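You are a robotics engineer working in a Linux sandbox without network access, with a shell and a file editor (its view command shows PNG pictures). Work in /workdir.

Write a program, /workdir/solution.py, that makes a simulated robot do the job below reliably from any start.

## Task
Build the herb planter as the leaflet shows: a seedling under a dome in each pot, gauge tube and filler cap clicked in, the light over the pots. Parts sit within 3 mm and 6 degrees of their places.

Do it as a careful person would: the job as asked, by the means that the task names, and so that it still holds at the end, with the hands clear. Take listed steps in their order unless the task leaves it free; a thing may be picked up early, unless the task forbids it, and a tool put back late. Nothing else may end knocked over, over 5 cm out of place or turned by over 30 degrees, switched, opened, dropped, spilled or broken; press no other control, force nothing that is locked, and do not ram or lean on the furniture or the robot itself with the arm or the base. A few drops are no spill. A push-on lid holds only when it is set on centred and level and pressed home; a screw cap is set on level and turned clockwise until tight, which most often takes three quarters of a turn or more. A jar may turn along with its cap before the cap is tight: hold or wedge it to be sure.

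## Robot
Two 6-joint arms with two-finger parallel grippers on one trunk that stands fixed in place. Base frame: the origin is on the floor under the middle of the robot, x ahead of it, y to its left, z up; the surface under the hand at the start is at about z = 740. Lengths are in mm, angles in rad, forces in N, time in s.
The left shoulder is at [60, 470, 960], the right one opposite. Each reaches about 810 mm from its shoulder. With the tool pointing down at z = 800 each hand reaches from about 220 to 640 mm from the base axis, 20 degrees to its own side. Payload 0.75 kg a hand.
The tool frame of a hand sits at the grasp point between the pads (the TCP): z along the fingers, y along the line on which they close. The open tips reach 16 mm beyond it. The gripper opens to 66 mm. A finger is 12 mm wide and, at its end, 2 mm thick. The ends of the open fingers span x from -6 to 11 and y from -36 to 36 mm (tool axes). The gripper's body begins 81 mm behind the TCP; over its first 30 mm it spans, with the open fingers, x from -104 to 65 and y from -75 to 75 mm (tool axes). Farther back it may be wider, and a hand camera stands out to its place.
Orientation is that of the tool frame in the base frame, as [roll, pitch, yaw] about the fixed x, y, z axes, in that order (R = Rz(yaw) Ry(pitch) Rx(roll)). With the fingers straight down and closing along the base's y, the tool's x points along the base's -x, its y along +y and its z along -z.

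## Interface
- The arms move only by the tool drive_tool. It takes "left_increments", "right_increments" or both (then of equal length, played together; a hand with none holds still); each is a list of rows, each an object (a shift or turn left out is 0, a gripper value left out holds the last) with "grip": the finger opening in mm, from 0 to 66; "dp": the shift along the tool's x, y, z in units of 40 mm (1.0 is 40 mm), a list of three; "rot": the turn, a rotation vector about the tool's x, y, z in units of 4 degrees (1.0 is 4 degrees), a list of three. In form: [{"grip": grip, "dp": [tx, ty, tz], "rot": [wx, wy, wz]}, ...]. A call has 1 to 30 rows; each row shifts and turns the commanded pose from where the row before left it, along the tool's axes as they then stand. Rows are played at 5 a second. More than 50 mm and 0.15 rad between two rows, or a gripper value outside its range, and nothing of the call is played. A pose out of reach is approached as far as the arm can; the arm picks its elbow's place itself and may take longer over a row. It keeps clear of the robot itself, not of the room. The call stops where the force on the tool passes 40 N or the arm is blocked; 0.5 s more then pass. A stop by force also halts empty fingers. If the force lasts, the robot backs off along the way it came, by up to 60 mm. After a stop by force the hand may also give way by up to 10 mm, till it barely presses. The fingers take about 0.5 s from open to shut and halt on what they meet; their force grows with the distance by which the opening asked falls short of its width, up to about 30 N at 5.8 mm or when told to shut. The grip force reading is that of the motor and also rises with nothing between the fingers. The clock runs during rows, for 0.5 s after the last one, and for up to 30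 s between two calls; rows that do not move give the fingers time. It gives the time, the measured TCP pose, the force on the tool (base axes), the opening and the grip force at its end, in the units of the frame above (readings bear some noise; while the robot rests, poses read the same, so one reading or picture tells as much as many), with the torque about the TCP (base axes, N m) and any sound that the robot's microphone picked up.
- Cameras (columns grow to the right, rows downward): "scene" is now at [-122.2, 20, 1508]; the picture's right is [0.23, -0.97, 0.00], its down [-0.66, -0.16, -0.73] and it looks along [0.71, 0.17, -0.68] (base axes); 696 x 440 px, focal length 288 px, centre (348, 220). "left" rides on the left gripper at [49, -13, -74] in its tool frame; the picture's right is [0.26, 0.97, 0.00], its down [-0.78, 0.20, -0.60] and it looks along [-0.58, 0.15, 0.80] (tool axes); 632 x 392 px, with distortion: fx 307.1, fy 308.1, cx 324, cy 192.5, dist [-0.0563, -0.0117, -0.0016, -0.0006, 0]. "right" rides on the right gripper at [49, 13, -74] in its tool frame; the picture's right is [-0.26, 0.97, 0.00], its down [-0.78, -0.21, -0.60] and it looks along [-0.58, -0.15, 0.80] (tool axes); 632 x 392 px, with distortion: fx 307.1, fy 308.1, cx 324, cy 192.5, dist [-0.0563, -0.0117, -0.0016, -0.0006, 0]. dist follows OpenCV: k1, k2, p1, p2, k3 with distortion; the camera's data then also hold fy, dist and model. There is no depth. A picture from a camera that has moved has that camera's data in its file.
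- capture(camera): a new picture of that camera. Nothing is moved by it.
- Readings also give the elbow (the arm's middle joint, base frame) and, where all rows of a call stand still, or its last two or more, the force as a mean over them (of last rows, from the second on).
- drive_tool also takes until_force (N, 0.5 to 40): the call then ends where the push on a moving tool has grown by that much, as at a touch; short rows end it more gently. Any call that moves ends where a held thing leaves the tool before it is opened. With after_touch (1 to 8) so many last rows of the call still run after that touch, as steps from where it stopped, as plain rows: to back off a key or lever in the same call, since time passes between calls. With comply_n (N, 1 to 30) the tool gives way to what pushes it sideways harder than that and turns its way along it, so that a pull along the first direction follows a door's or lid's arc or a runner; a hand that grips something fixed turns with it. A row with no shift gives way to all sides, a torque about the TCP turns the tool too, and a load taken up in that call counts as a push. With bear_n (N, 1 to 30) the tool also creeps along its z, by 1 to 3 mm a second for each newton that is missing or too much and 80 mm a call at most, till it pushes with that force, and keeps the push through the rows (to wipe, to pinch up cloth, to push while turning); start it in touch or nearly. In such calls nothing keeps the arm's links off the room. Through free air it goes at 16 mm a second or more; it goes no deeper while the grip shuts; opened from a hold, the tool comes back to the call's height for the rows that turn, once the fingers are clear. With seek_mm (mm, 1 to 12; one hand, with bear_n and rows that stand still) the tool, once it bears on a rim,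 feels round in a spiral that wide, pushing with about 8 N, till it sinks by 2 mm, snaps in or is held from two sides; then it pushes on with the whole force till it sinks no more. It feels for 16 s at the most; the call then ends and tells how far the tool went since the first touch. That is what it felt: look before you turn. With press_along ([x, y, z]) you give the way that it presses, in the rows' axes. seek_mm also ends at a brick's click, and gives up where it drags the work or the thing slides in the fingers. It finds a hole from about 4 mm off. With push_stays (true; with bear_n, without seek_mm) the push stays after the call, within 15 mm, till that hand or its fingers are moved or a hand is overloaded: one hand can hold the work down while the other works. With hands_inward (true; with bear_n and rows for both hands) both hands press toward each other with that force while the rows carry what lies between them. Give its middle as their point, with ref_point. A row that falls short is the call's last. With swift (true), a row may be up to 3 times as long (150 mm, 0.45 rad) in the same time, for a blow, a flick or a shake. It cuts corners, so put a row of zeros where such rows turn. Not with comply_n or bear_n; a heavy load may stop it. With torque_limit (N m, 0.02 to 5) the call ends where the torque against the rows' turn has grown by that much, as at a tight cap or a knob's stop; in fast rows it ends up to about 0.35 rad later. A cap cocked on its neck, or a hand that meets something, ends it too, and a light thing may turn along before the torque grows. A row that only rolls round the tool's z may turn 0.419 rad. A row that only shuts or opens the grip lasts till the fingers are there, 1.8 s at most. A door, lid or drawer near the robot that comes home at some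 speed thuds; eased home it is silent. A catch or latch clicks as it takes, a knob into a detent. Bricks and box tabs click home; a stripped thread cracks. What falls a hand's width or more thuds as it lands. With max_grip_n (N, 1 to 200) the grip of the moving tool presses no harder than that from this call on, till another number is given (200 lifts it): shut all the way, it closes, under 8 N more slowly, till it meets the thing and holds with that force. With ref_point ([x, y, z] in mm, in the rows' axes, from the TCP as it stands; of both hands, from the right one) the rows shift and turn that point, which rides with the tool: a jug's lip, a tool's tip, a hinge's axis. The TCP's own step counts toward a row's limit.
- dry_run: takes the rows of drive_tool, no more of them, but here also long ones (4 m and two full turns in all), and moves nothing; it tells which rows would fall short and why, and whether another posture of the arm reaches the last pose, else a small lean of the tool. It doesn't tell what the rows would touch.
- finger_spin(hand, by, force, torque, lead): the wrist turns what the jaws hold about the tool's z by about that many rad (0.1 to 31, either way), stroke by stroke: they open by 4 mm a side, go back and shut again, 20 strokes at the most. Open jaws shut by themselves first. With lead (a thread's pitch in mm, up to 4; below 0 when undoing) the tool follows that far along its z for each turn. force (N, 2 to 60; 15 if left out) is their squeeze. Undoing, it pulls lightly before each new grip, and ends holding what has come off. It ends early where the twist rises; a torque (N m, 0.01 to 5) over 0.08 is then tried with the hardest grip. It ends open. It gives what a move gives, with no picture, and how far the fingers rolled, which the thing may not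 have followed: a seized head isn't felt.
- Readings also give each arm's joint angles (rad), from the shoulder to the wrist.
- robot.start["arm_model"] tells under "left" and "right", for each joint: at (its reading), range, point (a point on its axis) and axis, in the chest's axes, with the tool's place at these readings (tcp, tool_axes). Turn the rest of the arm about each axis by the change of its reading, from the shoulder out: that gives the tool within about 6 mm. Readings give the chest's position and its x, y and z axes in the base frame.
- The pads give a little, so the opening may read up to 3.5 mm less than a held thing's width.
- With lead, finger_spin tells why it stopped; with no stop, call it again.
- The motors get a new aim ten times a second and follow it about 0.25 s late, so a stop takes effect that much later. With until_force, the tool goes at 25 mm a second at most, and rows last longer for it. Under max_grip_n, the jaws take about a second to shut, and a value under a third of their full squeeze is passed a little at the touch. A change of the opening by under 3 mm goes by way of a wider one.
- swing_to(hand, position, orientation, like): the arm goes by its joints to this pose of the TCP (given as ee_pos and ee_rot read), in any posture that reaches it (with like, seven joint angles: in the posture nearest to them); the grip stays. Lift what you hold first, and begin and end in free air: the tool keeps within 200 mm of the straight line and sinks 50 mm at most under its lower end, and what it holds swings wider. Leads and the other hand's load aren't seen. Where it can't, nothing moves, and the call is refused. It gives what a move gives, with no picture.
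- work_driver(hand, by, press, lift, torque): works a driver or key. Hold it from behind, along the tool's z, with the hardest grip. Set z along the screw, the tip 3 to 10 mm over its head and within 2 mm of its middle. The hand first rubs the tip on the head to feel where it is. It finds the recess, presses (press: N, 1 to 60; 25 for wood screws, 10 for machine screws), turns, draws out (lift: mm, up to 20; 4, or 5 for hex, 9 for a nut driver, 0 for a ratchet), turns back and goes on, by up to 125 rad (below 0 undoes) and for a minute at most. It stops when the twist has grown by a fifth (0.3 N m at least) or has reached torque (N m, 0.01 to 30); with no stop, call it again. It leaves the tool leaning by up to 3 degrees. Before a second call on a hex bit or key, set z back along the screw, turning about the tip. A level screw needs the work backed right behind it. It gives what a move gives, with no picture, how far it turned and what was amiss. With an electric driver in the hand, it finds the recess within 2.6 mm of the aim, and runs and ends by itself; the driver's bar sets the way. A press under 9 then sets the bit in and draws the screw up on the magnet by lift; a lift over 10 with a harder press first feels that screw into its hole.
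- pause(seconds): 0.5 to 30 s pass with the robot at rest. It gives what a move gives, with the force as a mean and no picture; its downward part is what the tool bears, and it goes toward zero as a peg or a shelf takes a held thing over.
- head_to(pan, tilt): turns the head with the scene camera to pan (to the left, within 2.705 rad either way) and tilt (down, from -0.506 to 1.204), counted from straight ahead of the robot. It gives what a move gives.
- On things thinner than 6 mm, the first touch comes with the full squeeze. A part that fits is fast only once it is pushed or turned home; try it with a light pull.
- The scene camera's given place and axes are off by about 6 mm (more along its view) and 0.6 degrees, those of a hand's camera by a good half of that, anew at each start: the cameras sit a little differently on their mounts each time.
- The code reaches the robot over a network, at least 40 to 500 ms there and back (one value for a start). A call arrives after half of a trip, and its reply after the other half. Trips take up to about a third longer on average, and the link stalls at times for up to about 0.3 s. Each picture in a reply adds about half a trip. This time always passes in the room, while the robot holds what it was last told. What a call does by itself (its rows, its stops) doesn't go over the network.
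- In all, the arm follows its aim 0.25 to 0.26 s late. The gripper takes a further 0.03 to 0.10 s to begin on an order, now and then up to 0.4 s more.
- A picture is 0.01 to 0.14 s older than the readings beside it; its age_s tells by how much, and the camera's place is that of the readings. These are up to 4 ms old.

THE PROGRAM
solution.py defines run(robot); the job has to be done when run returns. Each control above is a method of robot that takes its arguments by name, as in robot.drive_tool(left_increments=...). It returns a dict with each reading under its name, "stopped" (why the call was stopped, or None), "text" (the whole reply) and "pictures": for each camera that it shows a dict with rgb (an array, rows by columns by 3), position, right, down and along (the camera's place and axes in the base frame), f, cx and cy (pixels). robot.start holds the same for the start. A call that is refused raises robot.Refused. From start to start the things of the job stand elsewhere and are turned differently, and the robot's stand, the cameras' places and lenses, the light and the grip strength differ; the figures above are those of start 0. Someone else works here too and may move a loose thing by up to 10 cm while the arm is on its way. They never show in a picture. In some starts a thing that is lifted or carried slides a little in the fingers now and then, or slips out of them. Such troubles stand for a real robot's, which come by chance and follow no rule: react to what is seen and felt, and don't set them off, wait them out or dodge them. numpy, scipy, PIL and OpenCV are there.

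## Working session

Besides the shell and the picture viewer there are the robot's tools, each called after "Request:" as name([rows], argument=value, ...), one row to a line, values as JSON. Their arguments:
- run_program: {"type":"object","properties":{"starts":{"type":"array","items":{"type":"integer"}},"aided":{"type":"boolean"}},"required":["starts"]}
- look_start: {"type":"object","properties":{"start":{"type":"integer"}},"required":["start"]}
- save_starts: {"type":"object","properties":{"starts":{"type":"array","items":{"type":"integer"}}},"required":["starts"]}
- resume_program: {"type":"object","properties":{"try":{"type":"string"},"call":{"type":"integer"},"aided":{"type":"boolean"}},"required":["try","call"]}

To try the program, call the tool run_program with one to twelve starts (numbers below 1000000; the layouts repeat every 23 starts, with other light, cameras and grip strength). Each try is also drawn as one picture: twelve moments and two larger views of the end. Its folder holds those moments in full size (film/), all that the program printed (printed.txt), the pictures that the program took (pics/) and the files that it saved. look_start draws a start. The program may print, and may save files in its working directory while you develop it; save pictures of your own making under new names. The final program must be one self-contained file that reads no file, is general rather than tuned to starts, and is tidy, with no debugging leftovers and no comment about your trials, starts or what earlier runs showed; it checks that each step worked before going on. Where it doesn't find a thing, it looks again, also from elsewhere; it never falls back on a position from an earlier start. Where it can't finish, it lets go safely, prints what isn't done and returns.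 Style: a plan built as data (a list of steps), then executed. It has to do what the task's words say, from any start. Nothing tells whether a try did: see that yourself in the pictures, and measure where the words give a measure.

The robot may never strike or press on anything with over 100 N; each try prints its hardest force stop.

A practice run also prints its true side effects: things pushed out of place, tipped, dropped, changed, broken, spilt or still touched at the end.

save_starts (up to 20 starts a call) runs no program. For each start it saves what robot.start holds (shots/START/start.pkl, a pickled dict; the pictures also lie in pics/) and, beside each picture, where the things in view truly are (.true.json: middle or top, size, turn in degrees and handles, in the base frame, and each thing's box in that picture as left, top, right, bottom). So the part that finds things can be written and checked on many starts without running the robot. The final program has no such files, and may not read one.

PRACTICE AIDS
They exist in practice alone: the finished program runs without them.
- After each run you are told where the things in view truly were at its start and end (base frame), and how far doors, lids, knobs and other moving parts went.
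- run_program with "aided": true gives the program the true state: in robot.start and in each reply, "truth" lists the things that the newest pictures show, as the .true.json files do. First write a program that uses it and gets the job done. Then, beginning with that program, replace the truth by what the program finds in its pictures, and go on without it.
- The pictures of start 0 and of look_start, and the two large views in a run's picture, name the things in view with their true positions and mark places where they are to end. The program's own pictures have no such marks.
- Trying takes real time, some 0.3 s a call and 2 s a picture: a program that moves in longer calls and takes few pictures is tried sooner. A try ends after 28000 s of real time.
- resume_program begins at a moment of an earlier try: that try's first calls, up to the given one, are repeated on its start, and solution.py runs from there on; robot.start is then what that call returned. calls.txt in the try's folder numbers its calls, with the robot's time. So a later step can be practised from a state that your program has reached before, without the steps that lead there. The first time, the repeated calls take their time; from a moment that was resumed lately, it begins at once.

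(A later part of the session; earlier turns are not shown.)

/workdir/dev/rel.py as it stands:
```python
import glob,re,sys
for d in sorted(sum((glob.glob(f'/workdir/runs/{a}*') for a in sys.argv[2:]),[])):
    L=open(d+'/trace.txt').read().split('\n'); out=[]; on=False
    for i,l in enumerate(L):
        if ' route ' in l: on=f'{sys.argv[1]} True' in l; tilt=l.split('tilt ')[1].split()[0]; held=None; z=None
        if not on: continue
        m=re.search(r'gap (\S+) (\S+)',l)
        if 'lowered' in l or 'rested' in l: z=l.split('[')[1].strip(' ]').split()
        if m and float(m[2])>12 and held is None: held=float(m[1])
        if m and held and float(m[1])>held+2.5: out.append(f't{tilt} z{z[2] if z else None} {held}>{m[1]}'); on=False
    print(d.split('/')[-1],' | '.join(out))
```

View /tmp/v.png

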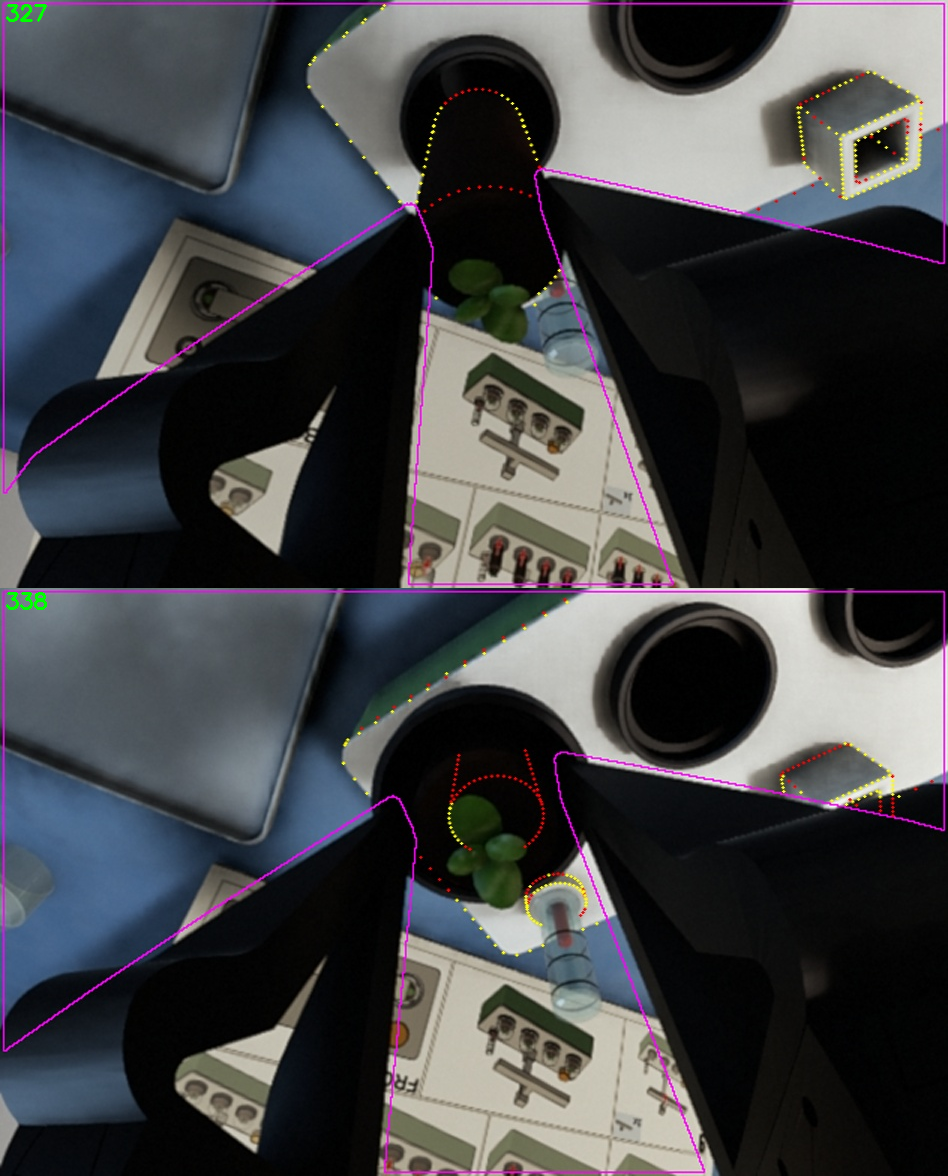

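```bash
cd /workdir/dev; wc -l src/*.py; cat src/75_plan.py; python rel.py seedling 033 034 | tail -70
```

```text
    28 src/00_head.py
    80 src/10_geometry.py
   147 src/20_shapes.py
    53 src/25_parts.py
    82 src/30_kinematics.py
   343 src/40_vision.py
   194 src/50_search.py
   229 src/60_world.py
   192 src/70_arm.py
    18 src/75_plan.py
   293 src/80_planning.py
   417 src/90_build.py
  2076 total
# ---------------------------------------------------------------- the plan

# A step sets one part on the part of an earlier step; seat is its pose in that part's frame. The other lengths are
# heights over the seat: at clear it is free of everything, at entry it meets a narrow rim, and where there is no such
# rim it is let go at drop and centres itself. A part that clicks is pressed till the click is heard.
Step = namedtuple("Step", "name shape on seat clear entry drop clicks", defaults=(0, 0, False))

PLAN = [
    Step("deck", DECK, "trough", upright(0, 0, 52), clear=11, entry=8),
    Step("float", FLOAT, "deck", upright(*GAUGE, -47), clear=68, entry=67),
    Step("filler cap", CAP, "deck", upright(*FILLER, 12.1), clear=9, entry=8, clicks=True),
    Step("gauge tube", TUBE, "deck", upright(*GAUGE, 12.5), clear=30, entry=7.6, clicks=True),
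    *(Step(f"pot {n}", POT, "deck", upright(*at, -29), clear=44, drop=5) for n, at in enumerate(HOLES, 1)),
    *(Step(f"seedling {n}", SEEDLING, f"pot {n}", upright(0, 0, 3), clear=51, drop=10) for n in range(1, 5)),
    *(Step(f"dome {n}", DOME, f"pot {n}", upright(0, 0, 45), clear=30, entry=8) for n in range(1, 5)),
    Step("post", POST, "deck", upright(*SOCKET, PLATE), clear=25, entry=24.5),
    Step("lamp", LAMP, "post", upright(0, 0, 107), clear=24, entry=23),
]
033_start46 t24 z-0.5 30.2>40.3 | t8 z2.4 30.2>40.3 | t0 z-0.9 30.2>40.3 | t0 z-1.1 30.2>40.3
033_start48 t8 z-3.4 30.2>40.2 | t8 z0.5 30.4>40.4 | t8 z-0.6 30.2>40.2 | t8 z-0.6 30.4>40.4 | t8 z3.3 30.4>40.4 | t10 z-0.3 30.5>40.6
033_start55 t32 z-4.7 30.4>37.6 | t16 z0.3 30.4>40.7 | t0 z-0.1 30.4>40.3 | t32 z0.5 30.8>39.9
033_start60 t24 z0.4 30.6>40.6 | t16 z-0.5 30.7>39.4 | t8 z-0.5 30.7>40.6 | t0 z-0.7 30.6>40.3
033_start61 
033_start62 t39 z0.4 30.3>40.1 | t24 z-1.2 30.3>39.4 | t16 z-0.1 30.3>40.1 | t45 z-1.4 30.4>39.6
033_start63 t16 z1.6 30.8>40.8 | t8 z-0. 30.4>40.4 | t0 z0.8 30.4>40.4 | t0 z-1.2 30.4>40.4
033_start64 t24 z0.7 30.5>40.5 | t16 z-1.5 30.2>40.2 | t0 z2.1 30.5>40.5 | t45 z0.5 30.2>40.2
033_start65 
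033_start66 
033_start67 t16 z-0.5 30.6>40.6 | t8 z4.8 30.2>40.2 | t0 z-0.1 30.6>40.6 | t0 z2.8 30.4>40.0
033_start68 t16 z5.8 30.4>40.5 | t0 z-3.5 30.4>40.5 | t0 z2.3 30.8>40.6 | t32 z-1. 30.8>40.8
034_start69 t24 z-0.5 30.4>40.5 | t8 z1.6 30.4>42.4 | t0 z-0.7 30.4>42.4 | t32 z0.3 30.7>42.6
034_start70 t32 z0.5 30.3>42.1 | t16 z2.3 30.4>42.4 | t0 z-2. 30.3>42.3 | t56 z-0.1 30.4>42.4
034_start71 t8 z1.9 30.4>42.3 | t8 z-3.5 30.4>38.5
034_start72 t8 z5.9 30.5>42.5 | t8 z0.4 30.5>42.5 | t8 z0.4 30.7>42.7 | t8 z0.1 30.7>42.5
034_start73 t24 z3.1 30.3>42.2 | t8 z0.5 30.3>38.1
034_start74 t0 z0.3 30.6>42.7 | t8 z0.7 30.4>42.5 | t8 z-2.6 30.1>42.5 | t0 z0.3 30.6>42.7
034_start75 t24 z-3.3 30.4>37.6 | t24 z0.3 30.4>42.5 | t24 z-0.4 30.4>42.5 | t45 z-0.3 30.4>42.5 | t24 z-1.8 30.4>42.3 | t24 z-2.4 30.4>42.5 | t24 z0. 30.4>42.5 | t24 z0.8 30.4>42.5 | t24 z2.2 30.4>42.5 | t24 z0.5 30.4>42.5
034_start76 t8 z-3.3 30.2>38.2
034_start77 t39 z-1.1 30.0>39.1 | t24 z0.2 30.0>42.2 | t8 z-1.7 30.0>42.2 | t0 z0.7 30.0>42.2
034_start78 t32 z2.1 30.5>42.4 | t16 z0.6 30.8>39.7 | t8 z-0.1 30.5>42.7 | t32 z0.1 30.8>42.7
034_start79 t16 z-1.8 30.1>36.8 | t16 z-0.6 30.4>42.3 | t0 z0.2 30.4>42.3 | t0 z0.5 30.4>42.3 | t0 z-0.3 30.1>42.3 | t0 z-0. 30.1>42.3 | t0 z1.5 30.1>42.3 | t0 z-0.5 30.1>42.3 | t0 z-0.7 30.1>42.3 | t0 z0.2 30.1>42.3 | t0 z0.1 30.1>42.3 | t0 z-0.5 30.1>42.3 | t0 z0.7 30.1>42.3 | t0 z1.5 30.1>42.3
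034_start80 t32 z-0.3 30.3>39.3 | t16 z0. 30.3>42.3 | t8 z2. 30.6>42.6 | t39 z-1.8 30.6>39.6
```

```bash
cd /workdir/dev; cat src/80_planning.py
```

```text
# ---------------------------------------------------------------- choosing grasps and ways

TIP, PAD = 15.0, 2.0
STAND = np.array([195.0, 845.0])


def hand_points(gap):
    """Points over a hand in the tool's axes, and how much room each of them needs."""
    sections = np.array([(-76, -21, 21, 6, 30), (-52, -26, 29, 6, 30), (-36, -18, 20, 4, 25), (-20, -12, 16, 2, 17),
                         (0, -6, 12, 0, 8), (TIP, -5, 10, 0, 2)])
    parts = []
    for z in (TIP, 10, 4, -3, -11, -20, -28, -36, -44, -52, -64, -76):
        x0, x1, y0, y1 = (np.interp(z, sections[:, 0], column) for column in sections[:, 1:].T)
        parts += [lattice(np.linspace(x0, x1, 4), sign * (gap / 2 + np.array([y0, y1])), [z]) for sign in (1, -1)]
    boxes = (((-22, 22, 4), (-78, 78, 11), (-103, -77, 2)), ((38, 70, 3), (-30, 30, 4), (-102, -72, 2)),
             ((-112, -40, 5), (-24, 24, 4), (-141, -94, 3)), ((-35, 35, 3), (-35, 35, 3), (-235, -125, 4)))
    points = np.vstack(parts + [lattice(*(np.linspace(*axis) for axis in box)) for box in boxes])
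    return points, np.interp(points[:, 2], (-70, -10, TIP), (6, 2, 0))


def room_for(points, things, floor=TABLE):
    """How far each point is from the table, from the robot's own stand and from the nearest of the things."""
    flat = points.reshape(-1, 3)
    room = np.minimum(flat[:, 2] - floor, (flat[:, ::2] - STAND).max(1))
    low, high = flat.min(0), flat.max(0)
    for thing in things:
        if length(thing.middle - np.clip(thing.middle, low, high)) < thing.shape.radius + 45:
            local = carry(invert(thing.pose), flat)
            near = np.flatnonzero(((local > thing.shape.low - 45) & (local < thing.shape.high + 45)).all(1))
            room[near] = np.minimum(room[near], thing.shape.distance(local[near]))
    return room.reshape(points.shape[:-1])


def placed(poses, points):
    return points @ poses[:, :3, :3].transpose(0, 2, 1) + poses[:, None, :3, 3]


def excess(values, limit, unit):
    return (np.maximum(values - limit, 0) / unit) ** 2


def strain(arm, poses):
    """How awkward each tool pose is for the arm; infinite beyond its limits."""
    span = np.linalg.norm(wrist_of(poses) - SHOULDER[arm.side], axis=-1)
    joints = inverse(arm.side, poses) - arm.calibration.values[:6]
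    lean, roll, bend = joints[..., 1], np.abs(joints[..., [3, 5]]).max(-1), joints[..., 4]
    cost = excess(span, 545, 35) + excess(lean, 1.1, 0.08) + excess(-bend, -0.6, 0.25) + excess(roll, 0.5, 2.5) + excess(-span, -260, 40)
    return np.where((span < SPAN) & (span > 170) & (lean < 1.21) & (bend > 0.17) & (bend < 2.05) & (roll < 2.95), cost, np.inf)


def crowding(poses, gap, things, rises=(0,)):
    """How tight it is for the hand at each pose and straight above it; infinite where it would touch."""
    points, needs = hand_points(gap)
    points = placed(poses, points)
    room = np.min([(room_for(points + rise * UP, things) - needs).min(1) for rise in rises], 0)
    return np.where(room > 0, excess(-room, -6, 4), np.inf)


class Grip(namedtuple("Grip", "at width headings play", defaults=((0,), 16))):
    """Where the pads take a part, how thick it is there, which ways the hand may head, and how far it opens to let go."""

    def grasp(self, heading, tilt, bite):
        return tool_pose(self.at, heading * DEG, tilt * DEG) @ frame((-PAD, 0, bite - TIP))


GRIPS = {
    TROUGH: [Grip((0, side * 62.5, 44), 3, (0, 180)) for side in (1, -1)],
    DECK: [Grip((*SOCKET, 29), 25.4, (0, 180))],
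    POT: [Grip((0, 0, 49.5), 49.4, play=8)],
    SEEDLING: [Grip((0, 0, 52), 32.4, play=10)],
    DOME: [Grip((0, 0, 24), 42.8, play=10)],
    TUBE: [Grip((0, 0, 45), 17)],
    CAP: [Grip((0, 0, 14.5), 34.4)],
    FLOAT: [Grip((0, 0, 81), 5.5)],
    POST: [Grip((0, 0, 95), 16)],
    LAMP: [Grip((0, 0, 14), 25.6, (-90, 90)), Grip((0, 0, 23), 25.6, (0, 180))],
}
TILTS = (-45, -20, -10, 0, 8, 16, 24, 32, 39, 45, 50, 53, 56, 59)
Route = namedtuple("Route", "cost thing arm grip grasp start end final", defaults=(False,))


def turns_of(shape, free=False):
    """The turns about its own axis that leave a part as it is; with free, any turns."""
    step = 15 * DEG if free or shape.round else shape.period
    return np.array([turned(z=angle) for angle in np.arange(0, 2 * math.pi - 1e-6, step)])


def best_turns(arm, poses, grasps, gap, things, rise):
    """For each grasp, which of a part's like poses suits the arm best, and at what cost."""
    tools = poses[None] @ grasps[:, None]
    costs = np.maximum(strain(arm, tools), strain(arm, raised(tools, rise)))
    costs[np.abs(tools[..., 2, 1]) > 0.2] = np.inf
    possible = np.isfinite(costs)
    if possible.any():
        costs[possible] += crowding(tools[possible], gap, things, (0, 14, 32))
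    return costs.min(1), poses[costs.argmin(1)]


def find_route(arms, others, thing, ends, rise=40.0):
    """The arm and grasp that best take a thing from where it is to one of the end poses, among the other things."""
    starts, routes = thing.pose @ turns_of(thing.shape), []
    for arm, grip in itertools.product(arms, GRIPS[thing.shape]):
        choices = lattice(grip.headings, TILTS, [7.0] if tilt_of(thing.pose) < 0.5 else [7.0, 2.0])
        grasps = np.array([grip.grasp(*choice) for choice in choices])
        costs, picks = best_turns(arm, starts, grasps, min(grip.width + 14, OPEN), others, 40.0)
        costs += np.where(choices[:, 1] > 0, choices[:, 1] / 22, np.minimum(choices[:, 1] / -10, 3)) ** 2 + 2 * (choices[:, 2] < 7)
        able = np.isfinite(costs)
        if able.any():
            placing, places = best_turns(arm, ends, grasps[able], grip.width + grip.play, others, rise)
            routes += [Route(cost, thing, arm, grip, *rest) for cost, *rest in zip(costs[able] + placing, grasps[able], picks[able], places)]
    return cheapest(routes)


def cheapest(routes):
    return min((route for route in routes if route and route.cost < np.inf), key=lambda route: route.cost, default=None)


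def find_outlook(arm, world, points, like, distances=(150, 190, 240), skip=()):
    """A tool pose, turned much like a given one, from which the hand's camera has a clear view of the points."""
    middle, heading = points.mean(0), math.atan2(-like[0, 1], like[1, 1])
    mount = arm.calibration.mount
    choices = lattice(np.arange(-180, 180, 20), (-10, 5, 20, 35), distances)
    poses = np.array([tool_pose(middle, heading + swing * DEG, tilt * DEG) @ frame(-carry(mount, np.array([0, -0.27, 0.96]) * distance))
                      for swing, tilt, distance in choices])
    costs = strain(arm, poses) + (choices[:, 0] / 60) ** 2 + (choices[:, 1] / 25) ** 2 + (choices[:, 2] - distances[0]) / 50
    things, rated = world.without(arm.load), []
    for index in np.argsort(costs):
        if costs[index] >= min(rated, default=(np.inf,))[0]:
            break
        cost = costs[index] + crowding(raised(poses[index, None], -15), OPEN, things)[0]
        if cost < np.inf:
            eye = (poses[index] @ mount)[:3, 3]
            hidden = [thing.hides(points, eye) for thing in things if thing not in skip and length(thing.middle - middle) < thing.shape.radius + 150]
            rated.append((cost + 12 * np.any(hidden + [np.zeros(len(points))], 0).mean(), index))
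    return poses[min(rated)[1]] if rated else None


def find_way(arm, world, goal, gap, descent=24):
    """Poses that lead the hand and its load up, over the things, and down to the goal."""
    start, points = arm.pose, hand_points(gap)[0][::2]
    if arm.load:
        points = np.vstack([points, carry(arm.hold, arm.load.shape.skin)])
    near = length(goal[:3, 3] - start[:3, 3]) < 130
    floor = TABLE + max((thing.shape.high[2] for thing in world.lost), default=0)
    for height in np.arange(min(start[2, 3], goal[2, 3]), 1150, 12):
        ends = [arm.within_reach(raised(pose, max(least, height - pose[2, 3]))) for pose, least in ((start, 0), (goal, descent))]
        room = room_for(placed(np.array(ends[:1] + arm.way(ends)), points), world.without(arm.load), floor)
        if room.min() > (28 if near else 40):
            break
    return ends + [goal]


# ---------------------------------------------------------------- choosing places

RELAY = 3.0
SMALL = (POT, SEEDLING, DOME, TUBE, CAP, FLOAT)
FOOTPRINT = Shape("footprint", [TROUGH.prisms[0]], ())


def reach_cost(side, points):
    """The cost of the lean that an arm needs to work at each point."""
    distance = np.linalg.norm(points[..., :2] - SHOULDER[side][:2], axis=-1)
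    return np.where(distance < 705, excess(distance, 530, 100) + excess(-distance, -260, 40), np.inf)


def nearest_side(point):
    return min(SHOULDER, key=lambda side: length(point - SHOULDER[side]))


def glide(start, end, count=9):
    """Poses from one on the table to another, shifted and turned evenly."""
    turning = wrapped(yaw_of(end) - yaw_of(start))
    return np.array([upright(*(start + share * (end - start))[:3, 3], yaw_of(start) + share * turning) for share in np.linspace(0, 1, count)])


def find_spots(world, thing, sides, kept=()):
    """Free spots where a part can stand within reach of the given arms, best first."""
    spots, size = world.spots(15, 45), thing.shape.high[:2].max()
    solid = [Thing(FOOTPRINT, other.pose) if other.shape is TROUGH else other for other in world.without(thing) if other.shape is not TRAY]
    room = np.min([other.distance(spots + 10 * UP) for other in solid + list(kept)], 0) - size
    rims = np.min([np.abs(TRAY.prisms[1].distance(carry(invert(tray.pose), spots) + 1000 * UP)) for tray in world.all(TRAY)], 0, initial=np.inf)
    costs = sum(reach_cost(side, spots) for side in sides) + excess(-room, -50, 14) + np.linalg.norm(spots - thing.middle, axis=1) / 400
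    costs[(room < 18) | (rims < size + 8)] = np.inf
    while costs.min() < np.inf:
        spot = spots[costs.argmin()]
        costs[np.linalg.norm(spots - spot, axis=1) < 50] = np.inf
        yield frame(spot)


def routes_aside(arms, world, thing, sides, kept=(), stances=(np.eye(4),)):
    """Routes that set a part down on free spots."""
    for spot, stance in itertools.product(itertools.islice(find_spots(world, thing, sides, kept), 7), stances):
        ends = spot @ turns_of(thing.shape, free=True) @ stance
        if stance[2, 2] < 0.5:
            ends = (ends[:, None] @ turns_of(thing.shape)).reshape(-1, 4, 4)
        route = find_route(arms, world.without(thing), thing, ends)
        if route:
            yield route


def find_rest(arm, world):
    """A pose on the table in which the arm can leave its load as it holds it, or else the one it came from."""
    for spot in itertools.islice(find_spots(world, arm.load, [arm.side]), 7):
        ends = spot @ turns_of(arm.load.shape, free=True)
        cost, end = best_turns(arm, ends, invert(arm.hold)[None], arm.gap + 8, world.without(arm.load), 40.0)
        if cost[0] < np.inf:
            return end[0]
    return arm.route.start


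def find_move(arms, world, parts, ends, rise):
    """The next move toward getting one of the parts to one of the end poses, by way of the table if that is easier."""
    best = cheapest(find_route(arms, world.without(part), part, ends, rise) for part in parts)
    best, detours = best and best._replace(final=True), []
    for part in parts if not best or best.cost > 2 * RELAY else ():
        for sides in dict.fromkeys((nearest_side(part.middle), side) for side in SHOULDER if reach_cost(side, ends[0, :3, 3]) < np.inf):
            for first in routes_aside(arms, world, part, sides):
                second = find_route(arms, world.without(part), Thing(part.shape, first.end), ends, rise)
                best = cheapest([best, second and first._replace(cost=first.cost + RELAY + second.cost)])
                detours.append(first)
    for part in parts if not best else ():
        lying = [stance for stance in part.shape.stances if abs(stance[2, 2]) < 0.5] if part.pose[2, 2] < -0.5 else []
        detours += routes_aside(arms, world, part, [nearest_side(part.middle)], stances=lying)
    return best or cheapest(detours) or find_clearing(arms, world, parts)


def find_clearing(arms, world, parts):
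    """A route that takes away what stands closest to one of the parts."""
    pairs = [(length(other.middle - part.middle), other) for part in parts for other in world.loose(*SMALL) if other not in parts]
    for distance, other in sorted(pairs, key=lambda pair: pair[0]):
        kept = [Thing(FOOTPRINT, part.pose @ turned(z=angle)) for part in parts for angle in (0, 90 * DEG)]
        route = distance < 140 and cheapest(routes_aside(arms, world, other, [nearest_side(other.middle)], kept))
        if route:
            return route
    return None


def seats_on(trough):
    seats = {"trough": trough}
    for step in PLAN:
        seats[step.name] = seats[step.on] @ step.seat
    return seats


def find_sites(world):
    """For each turn of the trough, the pose where it suits the arms best, with the cost and the parts in its way."""
    trough = world.first(TROUGH)
    grid = lattice(np.arange(290, 600, 12), np.arange(-200, 200, 12), np.arange(0, 360, 15))
    poses = np.array([trough.pose] + [upright(x, y, TABLE, yaw * DEG) for x, y, yaw in grid])
    turning = wrapped(np.arctan2(poses[:, 1, 0], poses[:, 0, 0]) - yaw_of(trough.pose))
    costs, seats = RELAY * (np.arange(len(poses)) > 0) + turning**2, seats_on(poses)
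    for step in PLAN:
        points = placed(seats[step.name], np.array([GRIPS[step.shape][0].at]))[:, 0]
        parts = np.array([thing.middle for thing in world.all(step.shape)] or [trough.middle])
        costs += np.min([reach_cost(side, points) + 1.5 * RELAY * (np.linalg.norm((parts - shoulder)[:, :2], axis=1) > 720).mean()
                         for side, shoulder in SHOULDER.items()], 0)
    small = world.all(*SMALL)
    fixed = [thing for thing in world.without(trough) if thing not in small]
    outline, sites = FOOTPRINT.prisms[0].ring(8, 8)[0][::2], {None: (costs[0], trough.pose, [])}
    least = min(15, room_for(carry(trough.pose, outline), fixed, -np.inf).min() - 1)
    for index in np.argsort(costs[1:]) + 1:
        if costs[index] >= min(site[0] for site in sites.values()) + 8:
            break
        way, yaw = glide(trough.pose, poses[index]), grid[index - 1, 2]
        if costs[index] >= sites.get(yaw, (np.inf,))[0] or world.inland(carry(way[-1], outline)).min() < 15:
            continue
        if room_for(carry(way[-1], outline), fixed, -np.inf).min() > 15 and room_for(placed(way, outline), fixed, -np.inf).min() > least:
            in_way = [thing for thing in small
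                      if FOOTPRINT.distance(placed(np.linalg.inv(way[1:]), thing.middle[None]) * (1, 1, 0) + 10 * UP).min() < thing.shape.radius * 0.6 + 14]
            if costs[index] + RELAY * len(in_way) < sites.get(yaw, (np.inf,))[0]:
                sites[yaw] = (costs[index] + RELAY * len(in_way), poses[index], in_way)
    return sorted(sites.values(), key=lambda site: site[0])


def find_siting_move(arms, world):
    """The next move toward having the trough where the arms can fill it, or None if it is there."""
    trough, rated = world.first(TROUGH), []
    for cost, pose, in_way in find_sites(world):
        others, seats = [thing for thing in world.without(trough) if thing not in in_way], seats_on(pose)
        for step in (step for step in PLAN if step.shape not in SMALL):
            for part in world.all(step.shape):
                route = find_route(arms, [], part, seats[step.name] @ turns_of(step.shape))
                cost += route.cost if route else 20
        route = None
        if pose is not trough.pose:
            kept = [Thing(FOOTPRINT, own) for own in glide(trough.pose, pose)]
            aside = [next(routes_aside(arms, world, thing, [nearest_side(thing.middle)], kept), None) for thing in in_way]
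            slide = find_route(arms, others, trough, pose[None], 10)
            if not slide or not all(aside):
                continue
            route, cost = cheapest(aside) or slide, cost + slide.cost
        rated.append((cost, route))
    return min(rated, key=lambda pair: pair[0])[1]
```

```bash
cd /workdir/dev; cat src/90_build.py
```

```text
# ---------------------------------------------------------------- doing the job

# Where each hand looks from at first: x, y toward the other side, z, heading and tilt in degrees.
SURVEY = {
    "right": [(350, 0, 980, 40, 10), (370, -110, 1000, 110, -15), (460, -70, 980, 70, 15), (320, -80, 1000, 10, -15),
              (260, -210, 1030, 10, -10), (500, -170, 990, 70, 0), (470, -290, 980, -40, -10), (540, -370, 980, 40, -10),
              (440, -530, 1010, 110, -15), (370, -400, 1030, 20, -25)],
    "left": [(310, -180, 1040, 10, -20), (320, -50, 990, 10, -10), (400, -100, 980, 70, 10), (440, -140, 1010, 130, -25),
             (410, -360, 1050, 30, -25), (540, -440, 1020, -50, -20), (450, -450, 990, -30, -15), (400, -380, 980, -85, 5)]}
PARKED = (170, -560, 1020, -30, 0)
HEAD = [(0.0, 0.85), (0.25, 0.75), (-0.25, 0.75)]
TRIES = 12
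IN_HAND = np.array([1.5 * DEG, 4 * DEG, 1.0 * DEG, 2.0, 0.4, 2.0])


def sided(side, x, y, z, heading, tilt):
    return tool_pose((x, SENSE[side] * y, z), SENSE[side] * heading * DEG, tilt * DEG)


class Builder:
    def __init__(self, robot):
        self.robot, self.world, self.sounds = robot, World(), []
        self.arms = [Arm(robot, side, self.sounds) for side in SURVEY]
        self.head_poses = itertools.cycle(HEAD)

    # ------------------------------------------------------------ moving and looking

    def park(self, arm):
        parked = sided(arm.side, *PARKED)
        if length(arm.miss(parked)) > 60:
            arm.follow(find_way(arm, self.world, parked, arm.gap, 0))

    def go(self, arm, goal, gap=None):
        if goal is None:
            raise Trouble(f"the {arm.side} hand has no place to look from")
        for other in self.arms:
            if other is not arm:
                self.park(other)
        arm.follow(find_way(arm, self.world, goal, max(gap or 0, arm.gap)), gap)
        arm.heed(goal, 0)

    def look_round(self, point):
        """Pictures from three sides of all that lies round a point."""
        arm, views = next(arm for arm in self.arms if arm.side == nearest_side(point)), []
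        out, points = point - SHOULDER[arm.side], circle(point[2], 65, 8, point)
        for swing in (-80, 0, 80):
            like = tool_pose(point, math.atan2(out[1], out[0]) + swing * DEG)
            self.go(arm, find_outlook(arm, self.world, points, like, (290, 330, 380)), OPEN)
            views.append(arm.look())
        return views

    def find_lost(self):
        """Looks for what is not where it was, close by at first and then all over the table. Tells if all is found."""
        world = self.world
        while world.lost:
            thing = world.lost[0]
            last = world.ground(thing.middle[None])[0]
            for point in [last, *sorted(world.spots(190, 30), key=lambda spot: length(spot - last))]:
                world.review(self.look_round(point + 20 * UP), point, 170)
                if thing not in world.lost:
                    break
            else:
                print(f"The {thing.shape.name} is nowhere to be seen.")
                return False
        return True

    def confirm(self, view, thing, shift=8.0):
        """Makes sure that a thing is where it is thought to be."""
        before = thing.pose
        if self.world.refit([view], thing, shift).rating < SEEN and self.world.refit([view], thing, 30.0).rating < SURE:
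            self.world.lose(thing)
            raise Trouble(f"the {thing.shape.name} is not where it was")
        if np.abs(carry(thing.pose, thing.shape.skin) - carry(before, thing.shape.skin)).max() > shift + 6:
            raise Trouble(f"the {thing.shape.name} has moved")

    def fit_load(self, arm, view):
        """Finds how the load sits between the fingers: as it was gripped, or else wherever it has slid to."""
        fits = []
        for hold, spread in ((arm.gripped, IN_HAND), (arm.hold, IN_HAND * (2, 4, 2, 4, 1, 4))):
            if not fits or fits[0].rating < SURE:
                arm.load.pose = view.tool @ hold
                fits.append(best_fit(arm.load, [view], self.world.things, spread, view.tool))
        fit = fits[-1] if fits[-1].rating > fits[0].rating + 0.1 else fits[0]
        fit.update()
        arm.hold = invert(view.tool) @ arm.load.pose
        return fit

    def look_at(self, arm, thing, like, points=None):
        """A picture of a thing, or of some points of it, from close by."""
        points = carry(thing.pose, thing.shape.skin[::5] if points is None else points)
        distances = np.array([150, 190, 240]) + 0.6 * np.ptp(points, axis=0).max()
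        self.go(arm, find_outlook(arm, self.world, points, like, distances, [thing]))
        return arm.look()

    def peek(self, arm, guide, seat, clear):
        """A tool pose with the load near its seat, from which the camera has a good view of the guide."""
        tool, view, rated = raised(seat, clear + 30) @ invert(arm.hold), copy.copy(arm.view), []
        view.gap, view.layers = arm.gap, {}
        ahead, side = np.cross(tool[:3, 1], UP), tool[:3, 1] * (1, 1, 0)
        size = 30 + arm.load.shape.radius / 3
        load, others = Thing(arm.load.shape, tool), self.world.without(arm.load)
        for back, across, up in lattice((-1, 0, 1, 2), (-2, -1, 0, 1, 2), (0, 0.8)) * size:
            pose = frame(across * side - back * ahead + up * UP) @ tool
            load.pose = pose @ arm.hold
            points = np.vstack([carry(pose, hand_points(arm.gap)[0]), carry(load.pose, load.shape.skin)])
            if strain(arm, pose) < np.inf and room_for(points, others).min() > 14:
                view.reading = arm.calibration.reading_for(pose)
                view.update()
                outline = Outline(view, guide, others + [load])
                if len(outline.points) > 10:
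                    rated.append((outline.doubt(raised(seat, clear)[:3, 3]) + 10 / len(outline.points) + length([back, across, up]) / (12 * size), pose))
        return min(rated, key=lambda pair: pair[0], default=(0, tool))[1]

    # ------------------------------------------------------------ handling

    def pick(self, route):
        arm, thing, grip = route.arm, route.thing, route.grip
        thing.pose = route.start
        self.confirm(self.look_at(arm, thing, thing.pose @ route.grasp, circle(0, 12) + grip.at), thing)
        above = carry(thing.pose, thing.shape.skin)[:, 2].max() - carry(thing.pose, grip.at)[2] + 20
        self.go(arm, raised(thing.pose @ route.grasp, above + 4), min(grip.width + 15, OPEN))
        arm.nudge(thing.pose @ route.grasp, above)
        self.confirm(arm.look(), thing, 3.0)
        tool = thing.pose @ route.grasp
        arm.settle(tool, above - 7, 2.0)
        arm.lower(tool, 0, 1.5)
        arm.grip(0)
        if not -4.5 < arm.gap - grip.width < 2.5:
            arm.grip(max(arm.gap, grip.width) + 10)
            raise Trouble(f"the fingers missed the {thing.shape.name}")
        arm.load, arm.width, arm.hold = thing, arm.gap, invert(arm.pose) @ thing.pose
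        arm.hold[1, 3] -= carry(arm.hold, grip.at)[1]
        arm.gripped, arm.route = arm.hold, route
        if thing.shape is not TROUGH:
            arm.rise(30)

    def release(self, arm):
        thing, arm.load = arm.load, None
        arm.grip(arm.route.grip.width + arm.route.grip.play)
        arm.rise(min(60, carry(thing.pose, thing.shape.skin)[:, 2].max() - arm.pose[2, 3] + 30))
        arm.reset()

    def put_down(self, arm, end):
        thing = arm.load
        self.go(arm, raised(end, 20) @ invert(arm.hold))
        self.fit_load(arm, arm.look())
        arm.nudge(end @ invert(arm.hold), 16)
        arm.lower(end @ invert(arm.hold), 6, 3.0)
        arm.ease(arm.touch(5), 2)
        self.release(arm)
        thing.pose = frame(thing.pose[:3, 3] * (1, 1, 0) + end[2, 3] * UP, end[:3, :3])

    def slide(self, arm, end):
        trough, tool = arm.load, end @ invert(arm.hold)
        arm.follow(raised(glide(trough.pose, end), 8) @ invert(arm.hold), pace=8)
        arm.nudge(tool, 0)
        arm.ease(arm.reading, 3)
        self.release(arm)
        trough.pose = upright(*trough.pose[:2, 3], TABLE, yaw_of(trough.pose))
        self.confirm(self.look_at(arm, trough, tool), trough, 30.0)

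    def fit_lean(self, views, guide):
        """The post has play in its socket, so what goes on it has to follow its lean."""
        if guide.shape is POST:
            best_fit(guide, views, self.world.things, spread_of(0.3, 0.3, 1.0, 1.0))

    def sight(self, arm, step, seat, first=False):
        """Looks at the load and at the planter, and gives the tool's pose for a seat in its guide's frame."""
        view, guide = arm.look(), self.world.built[step.on]
        self.fit_load(arm, view)
        if first:
            self.confirm(view, self.world.base, 3.0)
        else:
            self.world.refit([view], self.world.base, 1.0, 90)
        self.fit_lean([view], guide)
        return guide.pose @ seat @ invert(arm.hold)

    def insert(self, step, route):
        arm, guide = route.arm, self.world.built[step.on]
        seat = invert(guide.pose) @ raised(route.end, -step.drop)
        self.go(arm, self.peek(arm, guide if step.shape is LAMP else self.world.base, guide.pose @ seat, step.clear))
        tool = self.sight(arm, step, seat, first=True)
        self.go(arm, raised(tool, step.clear + 16))
        for aside in (0 * UP, 0 * UP, *circle(0, 2.5 if step.shape is DECK else 1.0, 5)):
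            arm.nudge(tool, step.clear + 10)
            tool = self.sight(arm, step, seat)
            if self.seat(arm, step, frame(aside) @ tool):
                break
            arm.rise(step.clear + 16 - arm.miss(tool)[2])
        else:
            raise Trouble(f"the {step.name} does not go into its seat")
        self.release(arm)
        route.thing.pose = guide.pose @ seat

    def seat(self, arm, step, tool):
        """Brings the load down into its seat, and tells whether it got there. It is pressed hard only in the hole."""
        if step.entry < step.clear - 5:
            arm.settle(tool, step.clear + 4, 1.5)
            arm.lower(tool, *((step.drop + 12, 1.8) if step.drop else (step.entry + 4.5, 0.7)))
        else:
            arm.settle(tool, step.entry + 4.5, 0.7)
        if step.drop:
            arm.lower(tool, step.drop)
            return True

        rest, gentle = arm.touch(step.entry + 5), np.clip(200 / length(arm.hold[:3, 3]), 3, 8)
        log("touched", arm.miss(tool))
        for force in (gentle, 8):
            miss = arm.miss(tool)
            if miss[2] < 3.5 or self.clicked(step) or length(miss[:2]) > 6 or (force > gentle and miss[2] > step.entry - 3.5):
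                break
            rest = arm.press(rest, force)
            log("pressed", force, arm.miss(tool))
            if 8 < arm.miss(tool)[2] < miss[2] - 4:
                arm.ease(rest, 4)
                rest = arm.touch(arm.miss(tool)[2])
                log("touched on", arm.miss(tool))
        height = arm.miss(tool)[2]
        arm.ease(rest, 4)
        log("rested", arm.miss(tool))
        return self.clicked(step) or min(height, arm.miss(tool)[2]) < (step.entry - 2 if step.clicks else 3.5)

    def clicked(self, step):
        """Whether the last that was heard of a step's catch is its snap."""
        seats = seats_on(self.world.built["trough"].pose)
        catches = [other for other in PLAN if other.clicks]
        own = [sound for sound, place in self.sounds if min(catches, key=lambda other: length(seats[other.name][:3, 3] - place)) is step]
        return own[-1:] == ["snap"]

    def press_home(self, step):
        """Presses on a part's top with the shut fingertips, harder and harder till it clicks."""
        thing = self.world.built[step.name]
        route = find_route(self.arms, self.world.without(thing), thing, thing.pose @ turns_of(thing.shape))
        if not route:
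            raise Trouble(f"no hand reaches the {step.name}")
        arm, attitude = route.arm, (route.start @ route.grasp)[:3, :3]
        poke = invert(thing.pose) @ frame(carry(thing.pose, thing.shape.high * UP), attitude) @ frame((-6, 0, -TIP))
        self.go(arm, raised(thing.pose @ poke, 34), 2)
        arm.nudge(thing.pose @ poke, 26)
        self.confirm(arm.look(), self.world.base, 3.0)
        arm.settle(thing.pose @ poke, 14, 1.5)
        rest = arm.touch(14)
        log("poked", arm.miss(thing.pose @ poke))
        for force in (10, 16, 22, 28):
            if not self.clicked(step):
                rest = arm.press(rest, force)
                log("pressed", force, arm.miss(thing.pose @ poke))
        arm.ease(rest, 4)
        arm.rise(30)
        arm.reset()
        self.check(step, thing, arm)

    def faulty(self, views, parts, looseness=1.0):
        """The steps whose parts the pictures do not show in their seats, each with its part's rating."""
        world, faults = self.world, {}
        world.refit(views, world.base, 3.0)
        for step, thing in parts:
            self.fit_lean(views, world.built[step.on])
            rating, sits = world.fit_seated(views, step, thing, looseness)
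            if not sits:
                faults[step.name] = rating
        return faults

    def verify(self, views, parts):
        """Counts the parts as built in, unless closer looks too show them out of their seats."""
        world, faults = self.world, self.faulty(views, parts)
        for step, thing in parts:
            if step.name in faults:
                thing.pose = world.built[step.on].pose @ step.seat
                fault = self.faulty(self.look_round(thing.middle), [(step, thing)], 2.0)
                if fault:
                    world.built.pop(step.name, None)
                    if fault[step.name] < SURE:
                        world.lose(thing)
                    raise Trouble(f"the {step.name} is not in its seat")
            world.built[step.name] = thing

    def check(self, step, thing, arm):
        """Counts the part that an arm has just left as built in, if its click was heard or a look shows it in its seat."""
        if self.clicked(step):
            self.world.built[step.name] = thing
        else:
            self.verify([self.look_at(arm, thing, arm.pose)], [(step, thing)])

    def free_hands(self):
        """Gets the hands clear after a trouble, setting down what they still hold."""
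        for arm in self.arms:
            if arm.load:
                with contextlib.suppress(Trouble):
                    arm.drive([], rest=3)
            if arm.emptied:
                self.world.lose(arm.load)
                arm.load = None
            if arm.load and (arm.load.shape is TROUGH or length((arm.load.pose - arm.route.end)[:3, 3]) < 6):
                self.world.lose(arm.load)
                self.release(arm)
            elif arm.reading[2, 3] < 960:
                arm.rise(40)
                arm.reset()
            if arm.load:
                self.put_down(arm, find_rest(arm, self.world))

    # ------------------------------------------------------------ the steps

    def survey(self):
        """Looks the table over with the head and both hands."""
        self.world, views = World(), []
        for arm in self.arms:
            arm.calibration = Calibration(arm.side, arm.calibration.given_mount)
            arm.follow([sided(arm.side, *PARKED)], OPEN)
        pan, tilt = next(self.head_poses)
        self.robot.head_to(pan=pan, tilt=tilt)
        overview = View(self.robot.capture(camera="scene")["pictures"]["scene"])
        for arm in self.arms:
            for spot in SURVEY[arm.side]:
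                arm.follow([sided(arm.side, *spot)])
                views.append(arm.look())
            arm.follow([sided(arm.side, *PARKED)])
        self.world.calibrate(overview, views)
        self.world.take_stock([overview, *views])
        return True

    def site_trough(self):
        """Makes one move toward having the trough within good reach, and tells whether it is there."""
        route = find_siting_move(self.arms, self.world)
        if route:
            show_route(route)
            self.pick(route)
            (self.slide if route.thing.shape is TROUGH else self.put_down)(route.arm, route.end)
        return route is None

    def bring(self, step):
        """Moves a part for a step: into its seat, or else to where it can be taken better."""
        seat = self.world.built[step.on].pose @ step.seat
        ends = raised(seat, step.drop) @ turns_of(step.shape)
        parts = self.world.loose(step.shape)
        route = find_move(self.arms, self.world, parts, ends, step.clear + 16 - step.drop)
        if not route:
            for part in parts:
                self.world.lose(part)
            raise Trouble(f"no grasp takes the {step.name} to its seat")
        show_route(route)
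        self.pick(route)
        if route.final:
            self.insert(step, route)
            self.check(step, route.thing, route.arm)
        else:
            self.put_down(route.arm, route.end)

    def done(self, step):
        return step.name in self.world.built and (self.clicked(step) or not step.clicks)

    def advance(self, step):
        """Makes one move toward a step, and tells whether the step is done."""
        if step.name not in self.world.built:
            self.bring(step)
        elif not self.done(step):
            self.press_home(step)
        return self.done(step)

    def in_order(self):
        """The plan's steps; of like ones, those first that lie farthest from the arm on the parts' side."""
        for shape, steps in itertools.groupby(PLAN, lambda step: step.shape):
            shoulder = SHOULDER[nearest_side(np.mean([thing.middle for thing in self.world.all(shape) or [self.world.base]], 0))]
            seats = seats_on(self.world.built["trough"].pose)
            yield from sorted(steps, key=lambda step: -length(seats[step.name][:3, 3] - shoulder))

    def inspect(self):
        """Looks once more at the outer parts of the finished planter."""
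        built = self.world.built
        parts = [(step, built[step.name]) for step in PLAN if step.name in built and step.shape in (DOME, LAMP)]
        self.verify(self.look_round(built["deck"].middle + 30 * UP), parts)
        return True

    def withdraw(self):
        self.free_hands()
        for arm in self.arms:
            self.park(arm)
        return True

    def work(self, move, *arguments):
        """Repeats a move till it tells that it is done, clearing up after each trouble."""
        troubled = False
        for _ in range(TRIES):
            try:
                if troubled:
                    self.free_hands()
                    troubled = False
                if move != self.withdraw and not self.find_lost():
                    break
                if move(*arguments):
                    return True
            except (Trouble, self.robot.Refused) as trouble:
                print(f"Trying again, since {trouble}.")
                log("TROUBLE", trouble)
                troubled = True
        return False

    def undone(self):
        return [step.name for step in PLAN if not self.done(step)]

    def build(self):
        """Works through the plan, and once more if the last look finds fault with a part."""
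        for _ in range(2):
            if not all(self.work(self.advance, step) for step in self.in_order()):
                break
            if self.work(self.inspect) and not self.undone():
                break


def run(robot):
    builder = Builder(robot)
    if builder.work(builder.survey):
        builder.work(builder.site_trough)
        builder.build()
    builder.work(builder.withdraw)
    print("Not done: " + ", ".join(builder.undone()) if builder.undone() else "The planter is built.")
```

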